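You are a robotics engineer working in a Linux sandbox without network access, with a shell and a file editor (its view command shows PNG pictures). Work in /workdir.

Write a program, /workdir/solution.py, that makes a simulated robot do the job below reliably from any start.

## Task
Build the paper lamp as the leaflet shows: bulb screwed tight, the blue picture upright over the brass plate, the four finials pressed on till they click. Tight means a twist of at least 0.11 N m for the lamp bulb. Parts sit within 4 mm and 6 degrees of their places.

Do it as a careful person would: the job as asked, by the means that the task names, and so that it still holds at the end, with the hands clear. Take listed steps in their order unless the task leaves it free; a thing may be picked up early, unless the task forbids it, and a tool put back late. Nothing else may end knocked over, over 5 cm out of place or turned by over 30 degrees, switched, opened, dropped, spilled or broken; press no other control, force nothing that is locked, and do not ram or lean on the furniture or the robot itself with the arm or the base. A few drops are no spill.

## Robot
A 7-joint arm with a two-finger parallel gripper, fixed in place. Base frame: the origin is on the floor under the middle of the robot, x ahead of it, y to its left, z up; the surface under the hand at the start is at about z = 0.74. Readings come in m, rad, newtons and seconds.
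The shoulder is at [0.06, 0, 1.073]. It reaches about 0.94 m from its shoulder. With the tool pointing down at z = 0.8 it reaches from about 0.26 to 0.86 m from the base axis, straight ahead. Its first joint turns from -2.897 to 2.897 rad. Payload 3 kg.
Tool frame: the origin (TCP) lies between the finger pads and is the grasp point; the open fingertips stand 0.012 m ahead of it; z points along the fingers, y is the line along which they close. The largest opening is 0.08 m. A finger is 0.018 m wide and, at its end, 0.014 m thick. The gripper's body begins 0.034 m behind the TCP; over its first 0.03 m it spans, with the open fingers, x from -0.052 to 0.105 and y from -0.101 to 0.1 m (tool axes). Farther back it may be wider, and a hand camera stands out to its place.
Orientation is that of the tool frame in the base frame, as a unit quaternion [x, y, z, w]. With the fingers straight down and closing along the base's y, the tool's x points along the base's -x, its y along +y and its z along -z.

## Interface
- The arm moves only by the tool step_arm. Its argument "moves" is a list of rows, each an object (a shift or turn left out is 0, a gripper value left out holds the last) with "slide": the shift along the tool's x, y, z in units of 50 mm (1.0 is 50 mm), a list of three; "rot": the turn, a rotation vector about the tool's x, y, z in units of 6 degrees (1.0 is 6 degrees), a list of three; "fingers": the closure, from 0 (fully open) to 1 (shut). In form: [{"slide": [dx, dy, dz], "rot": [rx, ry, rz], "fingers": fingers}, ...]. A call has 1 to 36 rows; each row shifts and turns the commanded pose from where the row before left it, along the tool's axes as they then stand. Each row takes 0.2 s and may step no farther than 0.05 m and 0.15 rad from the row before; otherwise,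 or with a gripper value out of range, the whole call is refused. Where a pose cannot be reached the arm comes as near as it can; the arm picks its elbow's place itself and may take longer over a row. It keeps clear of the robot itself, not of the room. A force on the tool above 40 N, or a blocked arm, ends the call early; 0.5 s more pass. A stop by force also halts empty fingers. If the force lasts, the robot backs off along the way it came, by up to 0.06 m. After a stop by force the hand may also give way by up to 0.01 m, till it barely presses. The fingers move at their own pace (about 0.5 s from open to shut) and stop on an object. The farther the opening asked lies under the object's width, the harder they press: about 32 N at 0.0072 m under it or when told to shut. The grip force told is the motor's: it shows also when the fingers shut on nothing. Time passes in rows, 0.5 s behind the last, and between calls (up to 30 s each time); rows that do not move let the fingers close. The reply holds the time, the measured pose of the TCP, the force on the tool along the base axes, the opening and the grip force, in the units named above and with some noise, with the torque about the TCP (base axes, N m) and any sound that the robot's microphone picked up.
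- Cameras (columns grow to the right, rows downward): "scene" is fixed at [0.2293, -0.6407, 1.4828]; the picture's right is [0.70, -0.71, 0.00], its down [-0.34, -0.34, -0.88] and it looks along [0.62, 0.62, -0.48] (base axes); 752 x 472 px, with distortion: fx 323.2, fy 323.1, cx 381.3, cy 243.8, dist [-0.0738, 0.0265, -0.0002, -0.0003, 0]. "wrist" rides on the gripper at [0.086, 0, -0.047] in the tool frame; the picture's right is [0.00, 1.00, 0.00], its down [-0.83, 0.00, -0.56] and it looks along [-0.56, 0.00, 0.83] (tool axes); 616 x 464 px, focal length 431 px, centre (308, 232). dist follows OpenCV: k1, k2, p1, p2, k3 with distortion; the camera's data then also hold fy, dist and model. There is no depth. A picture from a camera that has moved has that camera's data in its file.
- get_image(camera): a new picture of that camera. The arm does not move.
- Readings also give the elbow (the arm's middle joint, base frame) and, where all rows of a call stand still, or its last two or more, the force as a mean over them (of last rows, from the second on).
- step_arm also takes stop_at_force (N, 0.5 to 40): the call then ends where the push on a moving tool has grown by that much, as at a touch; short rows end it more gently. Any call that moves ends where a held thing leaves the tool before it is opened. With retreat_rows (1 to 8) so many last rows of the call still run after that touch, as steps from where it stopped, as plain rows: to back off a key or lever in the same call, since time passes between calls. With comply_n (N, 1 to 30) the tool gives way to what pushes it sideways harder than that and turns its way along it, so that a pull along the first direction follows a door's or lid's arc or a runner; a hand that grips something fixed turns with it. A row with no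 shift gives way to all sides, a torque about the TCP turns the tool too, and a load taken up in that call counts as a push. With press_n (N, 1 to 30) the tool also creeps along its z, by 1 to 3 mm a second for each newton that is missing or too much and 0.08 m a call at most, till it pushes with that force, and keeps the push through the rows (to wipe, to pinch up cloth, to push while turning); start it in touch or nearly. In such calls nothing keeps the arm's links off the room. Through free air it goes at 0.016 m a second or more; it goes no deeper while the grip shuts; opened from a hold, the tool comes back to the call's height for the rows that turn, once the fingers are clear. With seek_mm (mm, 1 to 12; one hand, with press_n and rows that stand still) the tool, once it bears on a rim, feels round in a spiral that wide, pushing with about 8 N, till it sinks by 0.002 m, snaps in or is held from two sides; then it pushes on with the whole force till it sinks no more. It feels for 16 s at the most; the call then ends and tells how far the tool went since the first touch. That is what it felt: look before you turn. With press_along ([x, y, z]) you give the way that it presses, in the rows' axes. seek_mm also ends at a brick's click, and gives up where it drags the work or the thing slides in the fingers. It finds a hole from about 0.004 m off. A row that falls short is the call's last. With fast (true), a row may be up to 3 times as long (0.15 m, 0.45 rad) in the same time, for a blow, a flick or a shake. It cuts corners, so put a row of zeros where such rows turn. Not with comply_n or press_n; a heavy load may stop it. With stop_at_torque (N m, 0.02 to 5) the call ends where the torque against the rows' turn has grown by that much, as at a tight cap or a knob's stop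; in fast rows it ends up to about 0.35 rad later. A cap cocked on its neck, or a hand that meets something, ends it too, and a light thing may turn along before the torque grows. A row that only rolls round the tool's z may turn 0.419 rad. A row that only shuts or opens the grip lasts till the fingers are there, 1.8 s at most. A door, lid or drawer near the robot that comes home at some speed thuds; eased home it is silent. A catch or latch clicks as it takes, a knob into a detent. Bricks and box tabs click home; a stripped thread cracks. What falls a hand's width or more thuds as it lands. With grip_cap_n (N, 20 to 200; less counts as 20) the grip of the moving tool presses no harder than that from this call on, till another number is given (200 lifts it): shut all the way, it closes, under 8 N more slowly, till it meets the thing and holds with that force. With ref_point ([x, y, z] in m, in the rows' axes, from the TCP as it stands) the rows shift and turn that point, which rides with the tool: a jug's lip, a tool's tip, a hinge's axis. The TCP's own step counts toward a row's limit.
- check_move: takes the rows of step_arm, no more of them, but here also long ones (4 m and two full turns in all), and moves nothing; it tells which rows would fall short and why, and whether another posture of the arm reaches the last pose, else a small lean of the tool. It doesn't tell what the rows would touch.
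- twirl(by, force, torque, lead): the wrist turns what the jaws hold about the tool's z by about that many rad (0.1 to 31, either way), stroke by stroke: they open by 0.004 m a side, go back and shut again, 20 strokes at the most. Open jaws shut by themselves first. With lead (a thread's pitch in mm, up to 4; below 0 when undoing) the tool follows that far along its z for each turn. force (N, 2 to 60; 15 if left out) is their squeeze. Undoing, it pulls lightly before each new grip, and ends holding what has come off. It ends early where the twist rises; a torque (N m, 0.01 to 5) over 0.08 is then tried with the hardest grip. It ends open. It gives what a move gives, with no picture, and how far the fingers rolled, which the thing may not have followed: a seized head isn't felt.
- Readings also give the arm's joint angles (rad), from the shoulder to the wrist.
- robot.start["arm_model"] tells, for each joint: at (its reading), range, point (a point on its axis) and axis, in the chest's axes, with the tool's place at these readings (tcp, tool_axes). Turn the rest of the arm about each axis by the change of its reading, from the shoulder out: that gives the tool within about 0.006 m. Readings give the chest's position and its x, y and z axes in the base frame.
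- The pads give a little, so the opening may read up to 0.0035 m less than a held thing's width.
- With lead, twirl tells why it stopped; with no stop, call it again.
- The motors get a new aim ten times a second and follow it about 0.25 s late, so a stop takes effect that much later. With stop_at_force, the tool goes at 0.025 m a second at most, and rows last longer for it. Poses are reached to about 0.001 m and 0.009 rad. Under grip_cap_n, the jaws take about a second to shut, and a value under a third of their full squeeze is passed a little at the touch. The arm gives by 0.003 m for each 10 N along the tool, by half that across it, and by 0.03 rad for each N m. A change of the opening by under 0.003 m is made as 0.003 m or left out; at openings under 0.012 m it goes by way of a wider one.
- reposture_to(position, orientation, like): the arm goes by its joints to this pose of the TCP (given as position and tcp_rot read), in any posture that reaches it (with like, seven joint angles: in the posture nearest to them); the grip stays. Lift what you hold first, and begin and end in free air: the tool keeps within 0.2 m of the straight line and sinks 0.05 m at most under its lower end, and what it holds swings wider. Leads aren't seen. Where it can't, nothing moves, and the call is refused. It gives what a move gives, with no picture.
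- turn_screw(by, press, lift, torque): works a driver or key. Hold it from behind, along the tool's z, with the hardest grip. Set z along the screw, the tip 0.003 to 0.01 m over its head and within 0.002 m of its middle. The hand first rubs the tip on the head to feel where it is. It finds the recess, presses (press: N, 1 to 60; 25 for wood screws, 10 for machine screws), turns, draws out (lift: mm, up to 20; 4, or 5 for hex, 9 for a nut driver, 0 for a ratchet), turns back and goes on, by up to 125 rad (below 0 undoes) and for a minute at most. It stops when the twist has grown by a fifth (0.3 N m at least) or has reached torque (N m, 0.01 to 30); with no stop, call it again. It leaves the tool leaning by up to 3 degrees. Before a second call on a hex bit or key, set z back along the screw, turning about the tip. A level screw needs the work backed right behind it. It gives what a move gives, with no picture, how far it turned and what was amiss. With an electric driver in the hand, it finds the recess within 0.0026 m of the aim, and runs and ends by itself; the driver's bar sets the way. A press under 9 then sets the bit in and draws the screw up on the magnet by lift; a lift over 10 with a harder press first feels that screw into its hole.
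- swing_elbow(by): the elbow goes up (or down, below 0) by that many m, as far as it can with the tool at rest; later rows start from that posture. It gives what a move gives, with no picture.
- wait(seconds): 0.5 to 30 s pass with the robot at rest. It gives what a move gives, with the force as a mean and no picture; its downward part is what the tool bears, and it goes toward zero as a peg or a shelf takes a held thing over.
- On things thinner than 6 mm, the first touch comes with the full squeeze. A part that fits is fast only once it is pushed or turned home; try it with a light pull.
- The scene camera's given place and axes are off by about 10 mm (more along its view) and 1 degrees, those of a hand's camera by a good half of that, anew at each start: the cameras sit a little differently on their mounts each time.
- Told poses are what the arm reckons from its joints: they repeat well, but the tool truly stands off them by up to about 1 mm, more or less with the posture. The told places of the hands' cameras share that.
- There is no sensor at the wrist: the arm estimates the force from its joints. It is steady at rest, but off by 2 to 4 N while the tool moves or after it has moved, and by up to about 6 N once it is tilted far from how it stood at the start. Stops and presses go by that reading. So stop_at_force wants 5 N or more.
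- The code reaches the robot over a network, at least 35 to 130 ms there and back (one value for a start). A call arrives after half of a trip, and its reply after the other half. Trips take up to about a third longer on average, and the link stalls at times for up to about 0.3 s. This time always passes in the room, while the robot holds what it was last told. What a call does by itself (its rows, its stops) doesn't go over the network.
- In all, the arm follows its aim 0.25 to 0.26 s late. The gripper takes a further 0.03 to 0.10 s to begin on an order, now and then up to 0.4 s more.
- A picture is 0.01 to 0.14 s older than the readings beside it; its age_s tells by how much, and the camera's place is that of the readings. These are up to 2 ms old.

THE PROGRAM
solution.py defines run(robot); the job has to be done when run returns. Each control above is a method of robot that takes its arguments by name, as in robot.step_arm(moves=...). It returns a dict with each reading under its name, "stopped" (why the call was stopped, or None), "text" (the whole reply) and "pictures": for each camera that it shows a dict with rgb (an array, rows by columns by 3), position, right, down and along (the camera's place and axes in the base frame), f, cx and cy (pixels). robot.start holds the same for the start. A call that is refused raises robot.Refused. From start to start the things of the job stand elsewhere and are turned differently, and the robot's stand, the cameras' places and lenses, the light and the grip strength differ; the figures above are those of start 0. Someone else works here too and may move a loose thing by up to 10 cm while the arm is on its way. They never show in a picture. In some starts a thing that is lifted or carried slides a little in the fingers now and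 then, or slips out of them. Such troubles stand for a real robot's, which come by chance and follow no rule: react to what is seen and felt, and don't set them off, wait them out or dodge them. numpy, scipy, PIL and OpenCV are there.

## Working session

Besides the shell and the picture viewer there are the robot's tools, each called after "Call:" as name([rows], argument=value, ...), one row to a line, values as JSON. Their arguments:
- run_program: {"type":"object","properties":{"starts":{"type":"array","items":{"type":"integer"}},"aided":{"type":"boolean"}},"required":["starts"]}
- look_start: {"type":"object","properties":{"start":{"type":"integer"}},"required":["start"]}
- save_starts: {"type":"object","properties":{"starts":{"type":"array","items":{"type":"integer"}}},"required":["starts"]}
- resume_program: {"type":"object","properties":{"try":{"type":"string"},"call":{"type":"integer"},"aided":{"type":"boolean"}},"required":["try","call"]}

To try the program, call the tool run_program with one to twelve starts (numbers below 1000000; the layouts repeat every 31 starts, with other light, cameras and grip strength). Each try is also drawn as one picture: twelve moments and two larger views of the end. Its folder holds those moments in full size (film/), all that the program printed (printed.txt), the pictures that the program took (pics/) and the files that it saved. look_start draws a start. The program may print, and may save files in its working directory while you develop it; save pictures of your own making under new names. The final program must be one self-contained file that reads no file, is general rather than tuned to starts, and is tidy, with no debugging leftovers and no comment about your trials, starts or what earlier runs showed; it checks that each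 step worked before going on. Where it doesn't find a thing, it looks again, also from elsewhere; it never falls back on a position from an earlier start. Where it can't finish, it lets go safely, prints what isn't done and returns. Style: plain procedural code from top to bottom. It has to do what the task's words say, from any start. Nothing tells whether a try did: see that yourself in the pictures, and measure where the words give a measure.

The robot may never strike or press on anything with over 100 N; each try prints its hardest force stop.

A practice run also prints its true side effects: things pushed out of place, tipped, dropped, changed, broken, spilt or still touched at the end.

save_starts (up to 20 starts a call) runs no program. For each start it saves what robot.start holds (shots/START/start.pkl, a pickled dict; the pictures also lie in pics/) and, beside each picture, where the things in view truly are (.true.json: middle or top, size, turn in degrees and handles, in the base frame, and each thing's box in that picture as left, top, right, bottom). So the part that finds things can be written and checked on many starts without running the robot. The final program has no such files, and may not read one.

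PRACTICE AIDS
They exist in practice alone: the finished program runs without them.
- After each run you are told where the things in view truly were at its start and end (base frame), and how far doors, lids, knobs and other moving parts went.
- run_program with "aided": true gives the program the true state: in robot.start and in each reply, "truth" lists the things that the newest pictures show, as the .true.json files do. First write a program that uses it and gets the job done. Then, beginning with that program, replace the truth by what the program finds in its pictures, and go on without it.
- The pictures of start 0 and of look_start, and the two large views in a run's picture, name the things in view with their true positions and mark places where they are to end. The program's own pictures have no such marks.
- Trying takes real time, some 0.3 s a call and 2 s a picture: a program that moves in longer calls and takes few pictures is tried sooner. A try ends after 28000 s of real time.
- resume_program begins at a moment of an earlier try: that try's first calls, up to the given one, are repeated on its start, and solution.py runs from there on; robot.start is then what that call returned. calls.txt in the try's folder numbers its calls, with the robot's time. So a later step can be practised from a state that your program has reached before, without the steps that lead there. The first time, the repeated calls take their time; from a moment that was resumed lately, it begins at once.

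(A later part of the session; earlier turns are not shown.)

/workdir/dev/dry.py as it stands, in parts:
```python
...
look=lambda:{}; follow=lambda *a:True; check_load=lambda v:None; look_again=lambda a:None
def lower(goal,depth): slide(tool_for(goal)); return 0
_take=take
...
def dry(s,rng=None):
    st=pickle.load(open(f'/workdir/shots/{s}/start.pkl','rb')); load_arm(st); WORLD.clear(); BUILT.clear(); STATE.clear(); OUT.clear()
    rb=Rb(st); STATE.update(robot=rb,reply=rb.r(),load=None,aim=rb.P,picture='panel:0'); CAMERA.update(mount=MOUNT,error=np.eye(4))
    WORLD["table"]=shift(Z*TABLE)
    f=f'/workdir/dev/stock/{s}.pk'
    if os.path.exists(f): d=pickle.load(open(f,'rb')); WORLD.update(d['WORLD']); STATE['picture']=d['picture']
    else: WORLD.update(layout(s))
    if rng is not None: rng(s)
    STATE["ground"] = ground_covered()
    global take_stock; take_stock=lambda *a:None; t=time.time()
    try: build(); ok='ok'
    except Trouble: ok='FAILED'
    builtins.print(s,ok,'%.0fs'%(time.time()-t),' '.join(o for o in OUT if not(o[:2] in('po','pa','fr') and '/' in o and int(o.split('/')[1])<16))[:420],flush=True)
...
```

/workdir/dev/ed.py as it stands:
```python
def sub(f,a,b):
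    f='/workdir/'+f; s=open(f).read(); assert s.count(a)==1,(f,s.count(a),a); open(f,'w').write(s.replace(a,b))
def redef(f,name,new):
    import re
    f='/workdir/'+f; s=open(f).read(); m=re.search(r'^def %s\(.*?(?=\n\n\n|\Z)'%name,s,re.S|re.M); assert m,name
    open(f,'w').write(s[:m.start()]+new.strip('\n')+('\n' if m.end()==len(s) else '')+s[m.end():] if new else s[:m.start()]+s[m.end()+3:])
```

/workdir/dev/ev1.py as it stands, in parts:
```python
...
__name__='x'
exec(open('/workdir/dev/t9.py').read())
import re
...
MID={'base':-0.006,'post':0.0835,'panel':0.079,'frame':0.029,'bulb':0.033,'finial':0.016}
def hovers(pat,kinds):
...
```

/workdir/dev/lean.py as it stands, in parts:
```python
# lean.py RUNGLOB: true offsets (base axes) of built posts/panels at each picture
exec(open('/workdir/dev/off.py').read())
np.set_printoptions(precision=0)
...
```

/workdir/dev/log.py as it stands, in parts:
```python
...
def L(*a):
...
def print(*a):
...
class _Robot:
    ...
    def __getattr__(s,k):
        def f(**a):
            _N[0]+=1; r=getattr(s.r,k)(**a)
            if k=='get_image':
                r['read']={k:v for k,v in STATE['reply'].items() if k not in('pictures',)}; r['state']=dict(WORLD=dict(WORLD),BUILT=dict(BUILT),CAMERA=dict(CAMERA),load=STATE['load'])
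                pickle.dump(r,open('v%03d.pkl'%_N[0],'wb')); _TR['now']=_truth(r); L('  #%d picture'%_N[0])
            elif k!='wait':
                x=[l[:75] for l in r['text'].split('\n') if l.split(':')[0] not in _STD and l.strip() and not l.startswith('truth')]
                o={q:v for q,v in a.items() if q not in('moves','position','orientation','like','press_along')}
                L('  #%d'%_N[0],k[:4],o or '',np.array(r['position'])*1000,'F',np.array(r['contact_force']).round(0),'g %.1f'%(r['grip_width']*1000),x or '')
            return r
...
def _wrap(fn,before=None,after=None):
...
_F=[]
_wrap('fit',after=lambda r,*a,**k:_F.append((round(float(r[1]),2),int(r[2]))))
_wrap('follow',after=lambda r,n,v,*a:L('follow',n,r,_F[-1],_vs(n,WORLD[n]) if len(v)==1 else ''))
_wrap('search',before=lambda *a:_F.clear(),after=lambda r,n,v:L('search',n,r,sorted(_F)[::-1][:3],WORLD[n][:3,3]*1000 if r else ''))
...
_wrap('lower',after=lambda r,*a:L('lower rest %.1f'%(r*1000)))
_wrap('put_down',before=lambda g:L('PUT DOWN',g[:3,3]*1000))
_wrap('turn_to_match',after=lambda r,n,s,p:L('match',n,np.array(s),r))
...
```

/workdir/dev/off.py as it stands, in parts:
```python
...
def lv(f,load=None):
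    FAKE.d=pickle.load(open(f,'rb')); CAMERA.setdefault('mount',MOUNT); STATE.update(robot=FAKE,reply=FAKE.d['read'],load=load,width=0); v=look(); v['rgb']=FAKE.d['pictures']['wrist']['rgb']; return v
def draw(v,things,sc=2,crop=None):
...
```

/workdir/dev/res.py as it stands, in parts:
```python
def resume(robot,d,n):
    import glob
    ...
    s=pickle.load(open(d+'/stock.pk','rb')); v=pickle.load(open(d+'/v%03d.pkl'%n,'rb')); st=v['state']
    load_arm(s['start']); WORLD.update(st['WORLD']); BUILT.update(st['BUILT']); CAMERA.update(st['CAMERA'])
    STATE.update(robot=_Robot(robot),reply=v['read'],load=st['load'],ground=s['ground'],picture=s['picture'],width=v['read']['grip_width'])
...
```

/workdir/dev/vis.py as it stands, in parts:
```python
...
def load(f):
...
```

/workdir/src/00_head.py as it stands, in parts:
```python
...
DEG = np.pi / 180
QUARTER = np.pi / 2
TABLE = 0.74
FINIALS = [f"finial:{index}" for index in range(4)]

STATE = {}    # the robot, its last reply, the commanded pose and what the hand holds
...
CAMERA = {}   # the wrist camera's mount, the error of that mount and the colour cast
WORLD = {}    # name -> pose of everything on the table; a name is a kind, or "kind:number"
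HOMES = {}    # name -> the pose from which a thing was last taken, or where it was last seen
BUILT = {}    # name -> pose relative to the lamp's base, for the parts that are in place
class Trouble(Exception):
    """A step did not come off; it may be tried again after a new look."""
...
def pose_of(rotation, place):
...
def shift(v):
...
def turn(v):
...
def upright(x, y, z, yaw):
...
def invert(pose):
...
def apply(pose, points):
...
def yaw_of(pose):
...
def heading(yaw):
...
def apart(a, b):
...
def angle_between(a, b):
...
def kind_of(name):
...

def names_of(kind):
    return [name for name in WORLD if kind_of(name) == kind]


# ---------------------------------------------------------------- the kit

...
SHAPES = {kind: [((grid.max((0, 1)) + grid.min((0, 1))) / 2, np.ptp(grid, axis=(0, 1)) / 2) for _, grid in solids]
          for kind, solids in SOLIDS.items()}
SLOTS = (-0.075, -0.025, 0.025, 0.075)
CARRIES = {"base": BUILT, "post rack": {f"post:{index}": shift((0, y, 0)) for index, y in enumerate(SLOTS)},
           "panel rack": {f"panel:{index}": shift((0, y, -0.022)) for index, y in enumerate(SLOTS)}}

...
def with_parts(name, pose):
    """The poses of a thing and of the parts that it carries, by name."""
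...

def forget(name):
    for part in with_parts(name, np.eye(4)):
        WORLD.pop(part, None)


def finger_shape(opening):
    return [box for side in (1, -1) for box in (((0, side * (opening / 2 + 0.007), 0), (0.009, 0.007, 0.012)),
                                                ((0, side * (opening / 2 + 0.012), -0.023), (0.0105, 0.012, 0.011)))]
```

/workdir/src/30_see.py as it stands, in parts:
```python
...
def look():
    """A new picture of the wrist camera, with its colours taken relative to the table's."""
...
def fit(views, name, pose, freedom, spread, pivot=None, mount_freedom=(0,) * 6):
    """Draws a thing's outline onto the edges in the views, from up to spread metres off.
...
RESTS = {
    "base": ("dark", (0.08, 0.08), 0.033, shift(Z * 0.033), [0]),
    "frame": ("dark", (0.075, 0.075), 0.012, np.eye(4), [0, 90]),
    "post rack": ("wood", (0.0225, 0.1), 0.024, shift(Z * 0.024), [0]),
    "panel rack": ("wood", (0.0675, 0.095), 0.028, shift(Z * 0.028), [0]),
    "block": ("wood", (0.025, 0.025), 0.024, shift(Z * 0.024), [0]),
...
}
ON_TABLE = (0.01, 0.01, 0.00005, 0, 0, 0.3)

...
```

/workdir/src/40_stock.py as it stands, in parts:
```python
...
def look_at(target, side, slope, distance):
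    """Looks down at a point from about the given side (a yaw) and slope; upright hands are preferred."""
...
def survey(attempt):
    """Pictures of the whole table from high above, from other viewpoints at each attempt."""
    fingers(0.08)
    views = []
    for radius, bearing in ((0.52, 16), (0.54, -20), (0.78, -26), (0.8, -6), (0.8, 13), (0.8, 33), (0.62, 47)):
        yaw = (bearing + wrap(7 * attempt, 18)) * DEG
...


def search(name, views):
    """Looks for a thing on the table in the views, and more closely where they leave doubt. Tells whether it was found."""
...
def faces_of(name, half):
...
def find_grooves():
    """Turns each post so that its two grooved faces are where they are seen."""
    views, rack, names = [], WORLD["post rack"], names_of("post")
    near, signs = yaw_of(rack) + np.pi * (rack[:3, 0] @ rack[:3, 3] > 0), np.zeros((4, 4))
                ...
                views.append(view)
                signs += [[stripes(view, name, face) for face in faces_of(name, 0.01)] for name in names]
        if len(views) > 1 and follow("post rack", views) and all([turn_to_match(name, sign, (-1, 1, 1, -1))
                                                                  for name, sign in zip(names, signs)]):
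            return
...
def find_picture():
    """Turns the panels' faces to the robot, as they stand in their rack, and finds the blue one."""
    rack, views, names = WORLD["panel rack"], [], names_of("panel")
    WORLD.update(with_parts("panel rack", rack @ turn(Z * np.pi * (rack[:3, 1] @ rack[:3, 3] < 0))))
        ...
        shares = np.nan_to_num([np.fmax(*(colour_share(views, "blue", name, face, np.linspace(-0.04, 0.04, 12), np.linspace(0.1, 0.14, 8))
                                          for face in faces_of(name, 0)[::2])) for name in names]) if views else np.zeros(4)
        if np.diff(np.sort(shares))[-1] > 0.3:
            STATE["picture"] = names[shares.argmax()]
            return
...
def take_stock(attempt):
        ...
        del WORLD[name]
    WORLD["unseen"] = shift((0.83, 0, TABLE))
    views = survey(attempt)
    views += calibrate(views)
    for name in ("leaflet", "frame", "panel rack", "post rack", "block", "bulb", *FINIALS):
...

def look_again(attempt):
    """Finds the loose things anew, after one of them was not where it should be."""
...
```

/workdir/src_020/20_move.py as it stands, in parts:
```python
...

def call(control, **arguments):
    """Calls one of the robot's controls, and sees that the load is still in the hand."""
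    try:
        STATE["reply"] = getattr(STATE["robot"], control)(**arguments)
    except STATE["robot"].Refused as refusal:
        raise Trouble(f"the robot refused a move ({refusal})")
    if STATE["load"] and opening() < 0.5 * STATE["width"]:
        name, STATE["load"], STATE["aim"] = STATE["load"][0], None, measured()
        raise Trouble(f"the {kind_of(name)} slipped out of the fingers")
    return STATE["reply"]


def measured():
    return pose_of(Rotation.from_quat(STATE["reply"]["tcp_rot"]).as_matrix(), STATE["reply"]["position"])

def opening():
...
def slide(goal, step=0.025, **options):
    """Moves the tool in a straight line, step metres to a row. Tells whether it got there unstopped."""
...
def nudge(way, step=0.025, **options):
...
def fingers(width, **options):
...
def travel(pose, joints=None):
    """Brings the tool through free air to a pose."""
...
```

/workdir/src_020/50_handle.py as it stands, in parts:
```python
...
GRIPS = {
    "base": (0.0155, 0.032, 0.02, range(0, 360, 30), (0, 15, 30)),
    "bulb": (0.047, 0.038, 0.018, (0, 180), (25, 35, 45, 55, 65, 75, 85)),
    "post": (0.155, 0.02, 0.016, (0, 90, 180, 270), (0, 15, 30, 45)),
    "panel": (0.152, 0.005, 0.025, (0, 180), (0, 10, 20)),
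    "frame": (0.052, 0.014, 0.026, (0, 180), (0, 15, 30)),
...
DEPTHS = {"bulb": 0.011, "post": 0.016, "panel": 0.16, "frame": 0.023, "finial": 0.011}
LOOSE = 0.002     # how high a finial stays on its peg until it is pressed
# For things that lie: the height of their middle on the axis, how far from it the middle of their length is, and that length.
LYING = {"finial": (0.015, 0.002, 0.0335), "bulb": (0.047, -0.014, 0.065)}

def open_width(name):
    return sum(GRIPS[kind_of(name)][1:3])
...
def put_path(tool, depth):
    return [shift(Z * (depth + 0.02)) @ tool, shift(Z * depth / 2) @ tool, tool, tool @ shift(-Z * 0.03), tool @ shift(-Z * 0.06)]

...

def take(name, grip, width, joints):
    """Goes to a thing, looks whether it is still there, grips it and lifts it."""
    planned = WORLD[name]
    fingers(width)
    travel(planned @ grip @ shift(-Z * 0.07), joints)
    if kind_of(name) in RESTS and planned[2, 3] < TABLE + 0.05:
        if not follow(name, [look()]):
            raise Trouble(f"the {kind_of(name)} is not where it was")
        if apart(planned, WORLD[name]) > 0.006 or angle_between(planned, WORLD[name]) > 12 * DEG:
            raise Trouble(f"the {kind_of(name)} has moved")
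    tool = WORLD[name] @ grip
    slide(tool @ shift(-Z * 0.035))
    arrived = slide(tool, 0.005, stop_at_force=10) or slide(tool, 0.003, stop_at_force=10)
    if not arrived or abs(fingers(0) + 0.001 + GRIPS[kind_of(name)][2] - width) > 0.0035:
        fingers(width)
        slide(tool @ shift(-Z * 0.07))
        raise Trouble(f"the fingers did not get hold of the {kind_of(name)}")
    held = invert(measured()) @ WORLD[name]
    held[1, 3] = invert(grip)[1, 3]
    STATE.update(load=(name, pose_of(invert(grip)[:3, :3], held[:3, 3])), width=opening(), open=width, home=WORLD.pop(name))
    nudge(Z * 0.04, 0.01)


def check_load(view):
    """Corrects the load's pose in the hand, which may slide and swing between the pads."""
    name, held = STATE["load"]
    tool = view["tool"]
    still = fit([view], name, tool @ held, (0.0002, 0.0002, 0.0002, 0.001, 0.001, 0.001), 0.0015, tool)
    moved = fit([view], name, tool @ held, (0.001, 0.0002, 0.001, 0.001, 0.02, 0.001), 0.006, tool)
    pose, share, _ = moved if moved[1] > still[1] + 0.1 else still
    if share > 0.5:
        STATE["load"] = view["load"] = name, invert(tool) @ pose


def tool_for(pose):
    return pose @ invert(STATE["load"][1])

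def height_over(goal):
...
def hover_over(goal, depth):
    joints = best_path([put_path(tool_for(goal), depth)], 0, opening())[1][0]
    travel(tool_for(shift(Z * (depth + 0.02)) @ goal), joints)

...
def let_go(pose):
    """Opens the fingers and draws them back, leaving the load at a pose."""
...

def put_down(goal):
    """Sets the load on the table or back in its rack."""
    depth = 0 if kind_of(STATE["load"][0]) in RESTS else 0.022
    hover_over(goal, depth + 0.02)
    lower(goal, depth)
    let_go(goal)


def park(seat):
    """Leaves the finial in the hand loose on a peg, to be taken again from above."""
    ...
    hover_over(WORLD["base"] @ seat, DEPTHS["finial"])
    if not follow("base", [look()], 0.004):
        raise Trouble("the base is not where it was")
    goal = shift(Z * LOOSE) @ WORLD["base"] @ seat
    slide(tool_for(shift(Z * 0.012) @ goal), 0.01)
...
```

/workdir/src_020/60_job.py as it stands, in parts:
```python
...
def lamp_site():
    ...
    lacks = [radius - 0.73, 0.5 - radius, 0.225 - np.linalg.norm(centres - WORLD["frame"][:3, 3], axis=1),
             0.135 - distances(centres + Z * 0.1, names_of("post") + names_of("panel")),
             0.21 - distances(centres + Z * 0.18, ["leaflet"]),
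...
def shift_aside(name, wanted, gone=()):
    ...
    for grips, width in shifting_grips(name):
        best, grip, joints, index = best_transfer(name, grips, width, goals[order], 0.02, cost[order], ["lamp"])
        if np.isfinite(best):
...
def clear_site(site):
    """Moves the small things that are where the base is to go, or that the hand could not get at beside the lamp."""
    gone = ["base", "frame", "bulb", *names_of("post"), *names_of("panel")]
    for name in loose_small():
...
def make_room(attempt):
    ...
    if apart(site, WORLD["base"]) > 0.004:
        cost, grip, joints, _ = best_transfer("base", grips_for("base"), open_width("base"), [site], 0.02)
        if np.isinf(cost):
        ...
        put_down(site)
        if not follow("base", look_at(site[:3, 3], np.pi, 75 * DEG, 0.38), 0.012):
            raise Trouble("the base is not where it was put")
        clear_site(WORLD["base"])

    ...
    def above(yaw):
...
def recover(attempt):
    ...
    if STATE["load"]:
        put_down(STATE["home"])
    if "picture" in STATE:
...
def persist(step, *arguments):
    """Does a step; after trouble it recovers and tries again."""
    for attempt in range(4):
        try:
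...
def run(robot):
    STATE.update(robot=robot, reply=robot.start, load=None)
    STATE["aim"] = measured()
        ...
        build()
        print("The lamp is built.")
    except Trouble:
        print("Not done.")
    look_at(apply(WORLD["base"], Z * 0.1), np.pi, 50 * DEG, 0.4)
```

```bash
cd /workdir && cat > /tmp/e1.py <<'E'
import sys; sys.path.insert(0,'/workdir/dev')
from ed import *
H='src/50_handle.py'; J='src/60_job.py'; S='src/40_stock.py'; M='src/20_move.py'
sub('src/00_head.py','''def forget(name):
    for part in with_parts(name, np.eye(4)):
        WORLD.pop(part, None)
''','''def forget(name):
    """Takes a thing, and what it carries, off the table as it is known."""
    if name in WORLD:
        HOMES[name] = WORLD[name]
    for part in with_parts(name, np.eye(4)):
        WORLD.pop(part, None)
''')
sub('src/00_head.py','''FINIALS = [f"finial:{index}" for index in range(4)]
''','''POSTS, PANELS, FINIALS = ([f"{kind}:{index}" for index in range(4)] for kind in ("post", "panel", "finial"))
PARTS = ["bulb", *POSTS, *PANELS, "frame", *FINIALS]
''')
sub('src/00_head.py','''def names_of(kind):
    return [name for name in WORLD if kind_of(name) == kind]


''','')
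sub('src/00_head.py','''"post rack": {f"post:{index}": shift((0, y, 0)) for index, y in enumerate(SLOTS)},
           "panel rack": {f"panel:{index}": shift((0, y, -0.022)) for index, y in enumerate(SLOTS)}}''','''"post rack": {name: shift((0, y, 0)) for name, y in zip(POSTS, SLOTS)},
           "panel rack": {name: shift((0, y, -0.022)) for name, y in zip(PANELS, SLOTS)}}''')
sub('src/30_see.py','ON_TABLE = (0.01, 0.01, 0.00005, 0, 0, 0.3)','''ON_TABLE = (0.01, 0.01, 0.00005, 0, 0, 0.3)          # the freedom of a thing that may have moved
STEADY = (0.0003, 0.0003, 0.00005, 0, 0, 0.003)      # and of one that should not have''')
redef(M,'call','''
def call(control, **arguments):
    """Calls one of the robot's controls, and sees that the load is still in the hand."""
    try:
        STATE["reply"] = getattr(STATE["robot"], control)(**arguments)
    except STATE["robot"].Refused as refusal:
        raise Trouble(f"the robot refused a move ({refusal})")
    STATE["snapped"] |= "snap" in STATE["reply"]["text"]
    if STATE["load"] and opening() < 0.5 * STATE["width"]:
        name, STATE["load"], STATE["aim"] = STATE["load"][0], None, measured()
        fingers(STATE["open"])
        raise Trouble(f"the {kind_of(name)} slipped out of the fingers")
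    return STATE["reply"]
''')
# ---- stock
sub(S,'''    fingers(0.08)
    views = []''','''    views = []''')
sub(S,'''    WORLD["unseen"] = shift((0.83, 0, TABLE))
''','''    WORLD["unseen"] = shift((0.83, 0, TABLE))
    fingers(0.05)
''')
redef(S,'follow','''
def follow(name, views, spread=0.006, freedom=ON_TABLE):
    """Corrects the place of a thing that rests about where it was. Tells whether it is there."""
    if not views:
        return False
    pose, share, length = fit(views, name, WORLD[name], freedom, spread, shift(WORLD[name][:3, 3]))
    if share > 0.5 and length > 30:
        WORLD.update(with_parts(name, pose))
    return share > 0.5 and length > 30


def expect(name, views, spread=0.006):
    """Follows a thing that has to be there."""
    if not follow(name, views, spread):
        forget(name)
        raise Trouble(f"the {kind_of(name)} is not where it should be")
''')
sub(S,'views, rack, names = [], WORLD["post rack"], names_of("post")','views, rack = [], WORLD["post rack"]')
sub(S,'faces_of(name, 0.01)] for name in names]','faces_of(name, 0.01)] for name in POSTS]')
sub(S,'zip(names, signs)','zip(POSTS, signs)')
sub(S,'rack, views, names = WORLD["panel rack"], [], names_of("panel")','rack, views = WORLD["panel rack"], []')
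sub(S,'for name in names]) if views','for name in PANELS]) if views')
sub(S,'names[shares.argmax()]','PANELS[shares.argmax()]')
redef(S,'look_again','''
def find_again(name, views):
    """Looks for a thing where it was last, and then all over the table."""
    home = WORLD[name] = HOMES[name]
    near = look_at(apply(home, SHAPES[kind_of(name)][0][0]), np.pi, 70 * DEG, 0.33)
    if not follow(name, near, 0.012) and not (kind_of(name) in RESTS and search(name, views + near)):
        forget(name)
        HOMES[name] = home
    elif name == "base":
        base = WORLD["base"] @ turn(Z * QUARTER * round((yaw_of(home) - yaw_of(WORLD["base"])) / QUARTER))
        WORLD.update(with_parts("base", base))


def look_again(attempt):
    """Finds the loose things anew, after one of them was not where it should be."""
    views = survey(attempt)
    for name in ("base", "frame", "bulb", *FINIALS):
        if name in WORLD and name not in BUILT and not follow(name, views):
            forget(name)
    for name in ("base", *PARTS):
        if name not in WORLD and name not in BUILT:
            find_again(name, views)
    if "base" not in WORLD:
        raise Trouble("the base is not to be seen")


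def sits_right(name, views):
    """Whether the views show a part in its seat of the lamp."""
    pose, share, length = fit(views, name, WORLD[name], (0.001,) * 3 + (0.005,) * 3, 0.003)
    return share > 0.5 and length > 25 and apart(pose, WORLD[name]) < 0.004


def inspect(names):
    """Looks at the lamp from side after side, till all the named parts have been seen in their seats. Returns the others."""
    for side, slope in ((180, 62), (125, 55), (235, 55), (180, 40)):
        views = look_at(apply(WORLD["base"], Z * (0.1 if len(BUILT) > 1 else 0)), side * DEG, slope * DEG, 0.36)
        if follow("base", views):
            names = [name for name in names if not sits_right(name, views)]
        if not names:
            break
    return names
''')
# ---- handle
redef(H,'take','''
def take(name, grip, width, joints):
    """Goes to a thing, looks whether it is still there, grips it and lifts it."""
    planned = WORLD[name]
    fingers(width)
    travel(planned @ grip @ shift(-Z * 0.07), joints)
    if on_table(name, planned):
        expect(name, [look()])
    elif kind_of(name) != "panel":
        follow(name, [look()], 0.003, STEADY)
    if apart(planned, WORLD[name]) > 0.006 or angle_between(planned, WORLD[name]) > 12 * DEG:
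        raise Trouble(f"the {kind_of(name)} has moved")
    tool = WORLD[name] @ grip
    slide(tool @ shift(-Z * 0.035))
    arrived = slide(tool, 0.005, stop_at_force=10)
    if not arrived or abs(fingers(0) + 0.001 + GRIPS[kind_of(name)][2] - width) > 0.0035:
        fingers(width)
        slide(tool @ shift(-Z * 0.07))
        raise Trouble(f"the fingers did not get hold of the {kind_of(name)}")
    held = invert(measured()) @ WORLD[name]
    held[1, 3] = invert(grip)[1, 3]
    STATE.update(load=(name, pose_of(invert(grip)[:3, :3], held[:3, 3])), width=opening(), open=width)
    forget(name)
    nudge(Z * 0.04, 0.01)
''')
sub(H,'def open_width(name):','''def on_table(name, pose):
    return kind_of(name) in RESTS and pose[2, 3] < TABLE + 0.05


def open_width(name):''')
redef(H,'check_load','''
def check_load(view):
    """Corrects the pose of an upright load in the hand, which may slide and swing between the pads."""
    name, held = STATE["load"]
    tool = view["tool"]
    level = upright(*tool[:3, 3], np.arctan2(-tool[0, 1], tool[1, 1]))
    ahead = 0.0001 if kind_of(name) in ("post", "panel") else 0.002
    slid = fit([view], name, tool @ held, (ahead, 0.0003, 0.003, 0.002, 0.0005, 0.0005), 0.008, level)
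    swung = fit([view], name, tool @ held, (0.002, 0.0003, 0.003, 0.002, 0.03, 0.0005), 0.012, level)
    pose, share, _ = swung if swung[1] > slid[1] + 0.15 else slid
    if share > 0.5:
        STATE["load"] = view["load"] = name, invert(tool) @ pose
''')
sub(H,'return [shift(Z * (depth + 0.02)) @ tool,','return [shift(Z * (depth + HOVER)) @ tool,')
sub(H,'travel(tool_for(shift(Z * (depth + 0.02)) @ goal), joints)','travel(tool_for(shift(Z * (depth + HOVER)) @ goal), joints)')
sub(H,'LOOSE = 0.002 ','''HOVER = 0.032     # how high over that first touch the load is brought before it is lowered
LOOSE = 0.002 ''')
sub(H,'# For things that lie:','''# Where the load feels for its way in, from the place where that should be.
TAPS = [size * heading(yaw * DEG) for size, yaws in ((0, [0]), (0.002, [90, 270, 0, 180]), (0, [0]),
                                                     (0.003, [45, 225, 135, 315]), (0.004, [90, 270, 0, 180])) for yaw in yaws]
# For things that lie:''')
redef(H,'press','''
def enter(goal, depth, floor):
    """Taps round the rim of a seat till the load goes in, down to floor over its goal at the most. Tells whether it did."""
    rim = depth + 0.008
    for aside in TAPS:
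        target = goal @ shift(aside)
        slide(tool_for(shift(Z * (rim + 0.008)) @ target), 0.005, stop_at_force=8)
        for _ in range(3):
            miss = (target - measured() @ STATE["load"][1])[:3, 3]
            nudge(miss * (0.7, 0.7, 0) - Z * 0.002, 0.003)
        if nudge(Z * (floor - height_over(goal)), 0.001, stop_at_force=5) or height_over(goal) < depth - 0.002:
            return True
        rim = height_over(goal) + 0.002
        nudge(Z * 0.008, 0.004)
    return False
''')
redef(H,'lower','''
def lower(goal):
    """Lowers the load till it bears on something, a little more firmly if that is too early. Returns how high it stays."""
    for force in (6, 9, 13):
        if height_over(goal) < 0.02 or nudge(Z * (0.012 - height_over(goal)), 0.004, stop_at_force=force):
            nudge(-Z * (height_over(goal) + 0.008), 0.001, stop_at_force=force)
        if height_over(goal) < 0.0025:
            break
    return height_over(goal)


def insert(goal, depth):
    """Feels the load into a seat, or lifts it clear again. Tells whether it is in."""
    if enter(goal, depth, max(depth - 0.012, 0.001)) and -0.007 < lower(goal) < min(0.65 * depth, 0.012):
        return True
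    nudge(Z * (depth + HOVER - height_over(goal)), 0.005, stop_at_force=15)
    return False


def press_on():
    """Presses the finial in the hand down till it clicks. Tells whether it did."""
    for force in (20, 30):
        if not STATE["snapped"]:
            call("step_arm", moves=[{}] * 10, press_n=force, press_along=(-STATE["aim"][2, :3]).tolist())
            STATE["aim"] = measured()
    return STATE["snapped"] or not nudge(Z * 0.02, 0.001, stop_at_force=6)
''')
redef(H,'put_down','''
def put_down(goal):
    """Sets the load on the table, and sees where it comes to rest."""
    name = STATE["load"][0]
    hover_over(goal, 0)
    lower(goal)
    let_go(goal)
    expect(name, look_at(goal[:3, 3], np.pi, 75 * DEG, 0.36) if name in ("base", "frame") else [look()], 0.012)
''')
redef(H,'park','''
def sight_seat(seat):
    """Brings the load over a seat of the lamp, and looks at both."""
    kind = kind_of(STATE["load"][0])
    hover_over(WORLD["base"] @ seat, DEPTHS[kind])
    view = look()
    check_load(view)
    if kind == "finial":
        follow("base", [view], 0.004, STEADY)
    elif kind != "frame":       # the frame hides the lamp from the camera
        expect("base", [view])


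def park(seat):
    """Leaves the finial in the hand loose on a peg, to be taken again from above."""
    sight_seat(seat)
    goal = shift(Z * LOOSE) @ WORLD["base"] @ seat
    if not enter(goal, DEPTHS["finial"] - LOOSE, 0.0015):
        raise Trouble("the finial does not go onto its peg")
    let_go(goal)
''')
redef(H,'put_in','''
def put_back():
    """Returns the load to where it was taken from."""
    name = STATE["load"][0]
    home = HOMES[name]
    if on_table(name, home):
        put_down(home)
    elif kind_of(name) == "finial":
        park(invert(WORLD["base"]) @ shift(-Z * LOOSE) @ home)
    else:
        depth = 0.016 if kind_of(name) == "post" else 0.022
        hover_over(home, depth)
        check_load(look())
        if not insert(home, depth):
            raise Trouble(f"the {kind_of(name)} does not go back into its rack")
        let_go(home)


def put_in(seat):
    """Sets the load in a seat of the lamp, and sees that it stays there."""
    name, STATE["snapped"] = STATE["load"][0], False
    kind = kind_of(name)
    for _ in range(2):
        sight_seat(seat)
        if insert(WORLD["base"] @ seat, DEPTHS[kind]) and (kind != "finial" or press_on()):
            break
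    else:
        raise Trouble(f"the {kind} does not go into its seat")
    BUILT[name] = seat
    let_go(WORLD["base"] @ seat)
    if inspect([name]):
        del BUILT[name]
        forget(name)
        raise Trouble(f"the {kind} is not in its seat")
''')
# ---- job
s=open('/workdir/'+J).read()
s=s.replace('names_of("post") + names_of("panel")','POSTS + PANELS').replace('*names_of("post"), *names_of("panel")','*POSTS, *PANELS').replace('names_of("post")','POSTS').replace('names_of("panel")','PANELS')
open('/workdir/'+J,'w').write(s)
sub(J,'''        if not follow("base", look_at(site[:3, 3], np.pi, 75 * DEG, 0.38), 0.012):
            raise Trouble("the base is not where it was put")
''','')
sub(J,'''    if not follow("base", [look()], 0.004):
        raise Trouble("the base is not where it was")
''','''    expect("base", [look()])
''')
sub(J,'goals[order], 0.02, cost','goals[order], 0, cost'); sub(J,'[site], 0.02)','[site], 0)')
sub(J,'put_down(STATE["home"])','put_back()')
sub(J,'for attempt in range(4):','for attempt in range(6):')
sub(J,'load=None)','load=None, snapped=False)')
sub(J,'''        print("The lamp is built.")''','''        print("Not seen in place:", inspect(PARTS[1:]))''')
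sub(J,'''    look_at(apply(WORLD["base"], Z * 0.1), np.pi, 50 * DEG, 0.4)''','')
sub('dev/log.py',"load=STATE['load'])","load=STATE['load'],HOMES=dict(HOMES),STATE={k:v for k,v in STATE.items() if k not in('robot','reply')})")
sub('dev/log.py',"_wrap('put_down'","_wrap('enter',after=lambda r,g,*a:L('enter',r,'%.1f'%(height_over(g)*1000)))\n_wrap('sits_right',after=lambda r,n,v:L('sits',n,r,_F[-1]))\n_wrap('put_down'")
sub('dev/log.py',"L('follow',n,r,_F[-1],","L('follow',n,r,_F[-1:],")
sub('dev/res.py',"CAMERA.update(st['CAMERA'])","CAMERA.update(st['CAMERA']); HOMES.update(st.get('HOMES',{})); STATE['snapped']=False")
sub('dev/off.py',"width=0)","width=0,snapped=False)")
E
python3 /tmp/e1.py && cat > /tmp/e13.py <<'E'
exec(open('/workdir/dev/ev1.py').read())
cal=pickle.load(open('/tmp/cal.pk','rb'))
for kind in ('post','panel','frame','finial','bulb'):
  res={}
  for f,v,tl,tb in hovers('runs/020*',[kind]):
    CAMERA['error']=cal[f[14:17]]; tool=v['tool']; name,held=v['load']; P0=tool@held
    if np.abs(apply(P0,Z*MID[kind])-tl).max()>0.0037: continue
    lev=upright(*tool[:3, 3], np.arctan2(-tool[0, 1], tool[1, 1]))
    for s in ((0,0,0),(0,0,4),(0,0,8),(0,0,12))+(((7,0,0),(-7,0,0)) if kind in('finial','bulb') else ()):
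        STATE['load']=v['load']=(name,invert(tool)@shift(lev[:3,:3]@s/1000)@P0); check_load(v); P=tool@STATE['load'][1]
        res.setdefault(s,[]).append((apply(P,np.zeros(3))-(tl-P0[:3,2]*MID[kind]))@lev[:3,:3]*1000)
  for k in res: a=np.array(res[k]); print(kind,k,len(a),'med',np.median(a,0).round(1),'max',np.abs(a).max(0).round(1),'bad',(np.abs(a)>(2.6,2.6,3.5)).any(1).sum())
E
python3 /tmp/e13.py
```

```text
post (0, 0, 0) 38 med [ 0.3  0.2 -0.3] max [2.7 1.5 5.9] bad 1
post (0, 0, 4) 38 med [0.3 0.2 1.4] max [2.  1.5 3.6] bad 1
post (0, 0, 8) 38 med [0.3 0.2 2. ] max [2.2 1.8 7.7] bad 6
post (0, 0, 12) 38 med [0.3 0.2 3.5] max [ 2.2  1.8 12.4] bad 20
panel (0, 0, 0) 28 med [ 0.4 -0.  -0.5] max [3.5 1.6 2.5] bad 1
panel (0, 0, 4) 28 med [ 0.4 -0.   0.4] max [3.5 1.6 2.8] bad 1
panel (0, 0, 8) 28 med [ 0.4 -0.   1.6] max [3.5 1.6 5. ] bad 3
panel (0, 0, 12) 28 med [ 0.3 -0.   3.7] max [ 3.5  1.6 12.7] bad 15
frame (0, 0, 0) 5 med [ 0.2  0.4 -0.5] max [2.2 1.2 1.1] bad 0
frame (0, 0, 4) 5 med [ 0.2  0.4 -0.5] max [2.2 1.2 1.1] bad 0
frame (0, 0, 8) 5 med [ 0.2  0.4 -0.5] max [2.2 1.2 1.1] bad 0
frame (0, 0, 12) 5 med [ 0.2  0.4 -0.5] max [2.2 1.2 1.1] bad 0
finial (0, 0, 0) 17 med [ 0.8  0.6 -0.6] max [1.4 1.2 1.9] bad 0
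finial (0, 0, 4) 17 med [ 0.8  0.6 -0. ] max [1.5 1.1 5.6] bad 1
finial (0, 0, 8) 17 med [1.1 0.6 0.4] max [1.9 1.1 9.6] bad 5
finial (0, 0, 12) 17 med [0.5 0.6 9.5] max [ 2.   1.1 18.6] bad 12
finial (7, 0, 0) 17 med [7.2 0.6 0.5] max [8.3 1.1 2.5] bad 14
finial (-7, 0, 0) 17 med [-6.2  0.6 -1.2] max [7.9 1.2 4.6] bad 17
bulb (0, 0, 0) 10 med [ 0.4 -0.7 -0. ] max [1.3 1.8 1. ] bad 0
bulb (0, 0, 4) 10 med [ 0.7 -0.7  1.6] max [1.7 1.9 3.1] bad 0
bulb (0, 0, 8) 10 med [ 1.5 -0.7  4.3] max [3.  1.9 7.5] bad 7
bulb (0, 0, 12) 10 med [ 3.  -0.7  7.9] max [ 4.7  1.8 12. ] bad 8
bulb (7, 0, 0) 10 med [ 1.6 -0.7  3.1] max [6.3 1.9 5.5] bad 6
bulb (-7, 0, 0) 10 med [-1.2 -0.7 -2.5] max [6.5 1.7 4. ] bad 4
```

```bash
cd /workdir && cat > /tmp/e1.py <<'E'
import sys; sys.path.insert(0,'/workdir/dev')
from ed import *
redef('src/50_handle.py','check_load','''
def check_load(view):
    """Corrects the pose of an upright load, which may have swung between the pads or slid down as it hangs or hung."""
    name, held = STATE["load"]
    tool, pose = view["tool"], view["tool"] @ held
    level = upright(*tool[:3, 3], np.arctan2(-tool[0, 1], tool[1, 1]))
    ahead = 0.0001 if kind_of(name) in ("post", "panel") else 0.001
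    downs = [-Z] + [-pose[:3, :3] @ HOMES[name][2, :3]] * int(HOMES[name][2, 2] < 0.9)
    slides = [0 * Z] + [size * down for down in downs for size in (0.003, 0.006, 0.009, 0.012)]
    fits = [fit([view], name, shift(way) @ pose, (ahead, 0.0003, 0.001, 0.002, 0.0005, 0.0005), 0.003, level) for way in slides]
    fits.append(fit([view], name, pose, (0.002, 0.0003, 0.003, 0.002, 0.03, 0.0005), 0.012, level))
    doubts = [PEN * np.linalg.norm(way) for way in slides] + [0.15]
    pose, share, _ = fits[np.argmax([share - doubt for (_, share, _), doubt in zip(fits, doubts)])]
    if share > 0.5:
        STATE["load"] = view["load"] = name, invert(tool) @ pose
''')
E
python3 /tmp/e1.py && cat > /tmp/e13.py <<'E'
exec(open('/workdir/dev/ev1.py').read())
cal=pickle.load(open('/tmp/cal.pk','rb')); PEN=float(sys.argv[1])
for kind in sys.argv[2:]:
  res={}
  for f,v,tl,tb in hovers('runs/020*',[kind]):
    CAMERA['error']=cal[f[14:17]]; tool=v['tool']; name,held=v['load']; P0=tool@held
    if np.abs(apply(P0,Z*MID[kind])-tl).max()>0.0037: continue
    lev=upright(*tool[:3, 3], np.arctan2(-tool[0, 1], tool[1, 1]))
    HOMES[name]=np.eye(4)
    if kind in('finial','bulb'):
        a=lev[:3,0]*np.sign(lev[:3,0]@tool[:3,2]); HOMES[name]=pose_of(np.array([Z,Z,-a@P0[:3,:3]]),0)
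    for s in ((0,0),(0,4),(0,8),(0,12))+(((4,0),(7,0)) if kind in('finial','bulb') else ()):
        STATE['load']=v['load']=(name,invert(tool)@shift((Z*s[1]-(a*s[0] if s[0] else 0))/1000)@P0); check_load(v); P=tool@STATE['load'][1]
        res.setdefault(s,[]).append((apply(P,np.zeros(3))-(tl-P0[:3,2]*MID[kind]))@lev[:3,:3]*1000)
  for k in res: a=np.array(res[k]); print(kind,k,len(a),'med',np.median(a,0).round(1),'max',np.abs(a).max(0).round(1),'bad',(np.abs(a)>(2.6,2.6,3.5)).any(1).sum())
E
export OMP_NUM_THREADS=1 OPENBLAS_NUM_THREADS=1; (time python3 /tmp/e13.py 4 post bulb frame) 2>&1 | grep -v "^$\|user\|sys" & python3 /tmp/e13.py 4 panel finial; wait
```

```text
post (0, 0) 38 med [ 0.3  0.2 -1. ] max [2.1 1.5 7.4] bad 4
post (0, 4) 38 med [0.3 0.2 0.1] max [2.2 1.7 6.4] bad 3
post (0, 8) 38 med [0.3 0.2 0.6] max [2.2 1.8 6.8] bad 7
post (0, 12) 38 med [ 0.3  0.2 -0.3] max [ 2.2  1.6 10.5] bad 6
bulb (0, 0) 10 med [ 0.4 -0.7  0.6] max [1.3 1.8 1.6] bad 0
bulb (0, 4) 10 med [ 0.6 -0.7  1. ] max [1.5 1.8 2.1] bad 0
bulb (0, 8) 10 med [ 0.6 -0.7  0.9] max [1.5 1.8 2.8] bad 0
bulb (0, 12) 10 med [ 0.6 -0.7  0.6] max [1.3 1.8 1.9] bad 0
bulb (4, 0) 10 med [ 0.6 -0.7  0.9] max [1.6 1.8 2. ] bad 0
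bulb (7, 0) 10 med [ 0.6 -0.7  0.9] max [1.6 1.8 2. ] bad 0
frame (0, 0) 5 med [-0.4  0.4 -0.4] max [2.2 1.2 1.1] bad 0
frame (0, 4) 5 med [-0.4  0.4 -0.4] max [1.1 1.2 1. ] bad 0
frame (0, 8) 5 med [ 0.   0.4 -0.4] max [1.1 1.2 1. ] bad 0
frame (0, 12) 5 med [ 0.1  0.4 -0.4] max [2.1 1.2 0.9] bad 0
real	0m21.349s
panel (0, 0) 28 med [ 0.4 -0.  -0.1] max [3.5 1.7 3.1] bad 1
panel (0, 4) 28 med [ 0.4 -0.1  0.7] max [3.5 1.7 4.7] bad 5
panel (0, 8) 28 med [ 0.4 -0.   1.3] max [3.5 1.7 5.7] bad 5
panel (0, 12) 28 med [ 0.4 -0.   0.8] max [3.5 1.6 6.7] bad 2
finial (0, 0) 17 med [ 1.3  0.6 -0.2] max [7.2 1.1 2.5] bad 7
finial (0, 4) 17 med [1.  0.6 0.4] max [13.   1.1  1.9] bad 5
finial (0, 8) 17 med [1.1 0.6 0.3] max [7.3 1.1 6.9] bad 1
finial (0, 12) 17 med [ 0.8  0.6 -0. ] max [8.9 1.2 8.6] bad 1
finial (4, 0) 17 med [ 2.2  0.6 -0.8] max [8.9 1.1 2.5] bad 10
finial (7, 0) 17 med [ 2.8  0.6 -0.4] max [ 8.2  1.1 11.2] bad 11
```

```bash
cd /workdir && cat > /tmp/e1.py <<'E'
import sys; sys.path.insert(0,'/workdir/dev')
from ed import *
H='src/50_handle.py'
redef(H,'check_load','''
def check_load(view):
    """Corrects the pose of an upright load, which may have swung between the pads, or slid down as it hangs or hung."""
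    name, held = STATE["load"]
    tool, pose = view["tool"], view["tool"] @ held
    level = upright(*tool[:3, 3], np.arctan2(-tool[0, 1], tool[1, 1]))
    # A post is seen too nearly end on to tell its height; touch tells that.
    play = 0 if kind_of(name) == "post" else 0.001
    downs = {"post": [], "bulb": [-Z, -pose[:3, :3] @ HOMES[name][2, :3]]}.get(kind_of(name), [-Z])
    slides = [0 * Z] + [size * down for down in downs for size in (0.003, 0.006, 0.009, 0.012)]
    fits = [fit([view], name, shift(way) @ pose, (play / 2, 0.0003, play, 0.002, 0.0005, 0.0005), 0.004, level) for way in slides]
    fits.append(fit([view], name, pose, (0.001, 0.0003, 3 * play, 0.002, 0.03, 0.0005), 0.012, level))
    doubts = [5 * np.linalg.norm(way) for way in slides] + [0.15]
    pose, share, _ = fits[np.argmax([share - doubt for (_, share, _), doubt in zip(fits, doubts)])]
    if share > 0.5:
        STATE["load"] = view["load"] = name, invert(tool) @ pose
''')
sub(H,'height_over(goal) < depth - 0.002:','height_over(goal) < depth - min(depth / 7, 0.006):')
sub(H,'< min(0.65 * depth, 0.012):','< min(0.75 * depth, 0.016):')
E
python3 /tmp/e1.py; export OMP_NUM_THREADS=1 OPENBLAS_NUM_THREADS=1; python3 /tmp/e13.py 4 post bulb | grep -v "(0, 4)" & python3 /tmp/e13.py 4 panel finial| grep -v "(0, 4)"; wait
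sed -i 's/^def lower(goal,depth): slide(tool_for(goal)); return 0/def lower(goal): slide(tool_for(goal)); return 0\ndef enter(goal,depth,floor): slide(tool_for(goal)); return True\ninspect=lambda n:[]/; s/STATE\[.home.\]/HOMES[STATE["load"][0]]/; s/aim=rb.P,/aim=rb.P,snapped=False,/' dev/dry.py; python3 dev/dry.py 22
```

```text
post (0, 0) 38 med [ 0.3  0.2 -1.2] max [2.  1.6 2.1] bad 0
post (0, 8) 38 med [0.1 0.2 6.8] max [2.2 1.8 8.1] bad 38
post (0, 12) 38 med [ 0.1  0.2 10.8] max [ 3.3  1.7 12.1] bad 38
bulb (0, 0) 10 med [ 0.4 -0.7  0.4] max [1.4 1.8 1.2] bad 0
bulb (0, 8) 10 med [ 0.5 -0.7  1.4] max [1.3 1.8 2.4] bad 0
bulb (0, 12) 10 med [ 0.6 -0.7  1. ] max [1.4 1.8 3.2] bad 0
bulb (4, 0) 10 med [ 0.1 -0.7  0.8] max [1.4 1.8 1.7] bad 0
bulb (7, 0) 10 med [ 0.1 -0.7  0.8] max [1.4 1.8 1.7] bad 0
panel (0, 0) 28 med [ 0.4 -0.  -0.1] max [3.4 1.7 3.1] bad 1
panel (0, 8) 28 med [ 0.4 -0.1  1.3] max [3.4 1.6 5.7] bad 5
panel (0, 12) 28 med [ 0.2 -0.   2.5] max [3.4 1.5 6.7] bad 3
finial (0, 0) 17 med [ 0.6  0.6 -0.4] max [1.4 1.2 2.5] bad 0
finial (0, 8) 17 med [0.6 0.6 0.2] max [1.4 1.2 2.2] bad 0
finial (0, 12) 17 med [0.7 0.6 0. ] max [1.4 1.2 2.5] bad 0
finial (4, 0) 17 med [-2.8  0.6 -0.4] max [4.9 1.2 2.5] bad 15
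finial (7, 0) 17 med [-5.8  0.6 -1. ] max [ 7.9  1.2 11.4] bad 17
22 ok 28s bae/0 ->40 bub/0 po0/30 fi2/45 fi1/0 fi3/30 fi0/20 ->62 fi0/0
```

```bash
cd /workdir && cat src/*.py dev/log.py > solution.py && python3 -m pyflakes solution.py 2>&1 | head
```

```text
python3.13: No module named pyflakes
```

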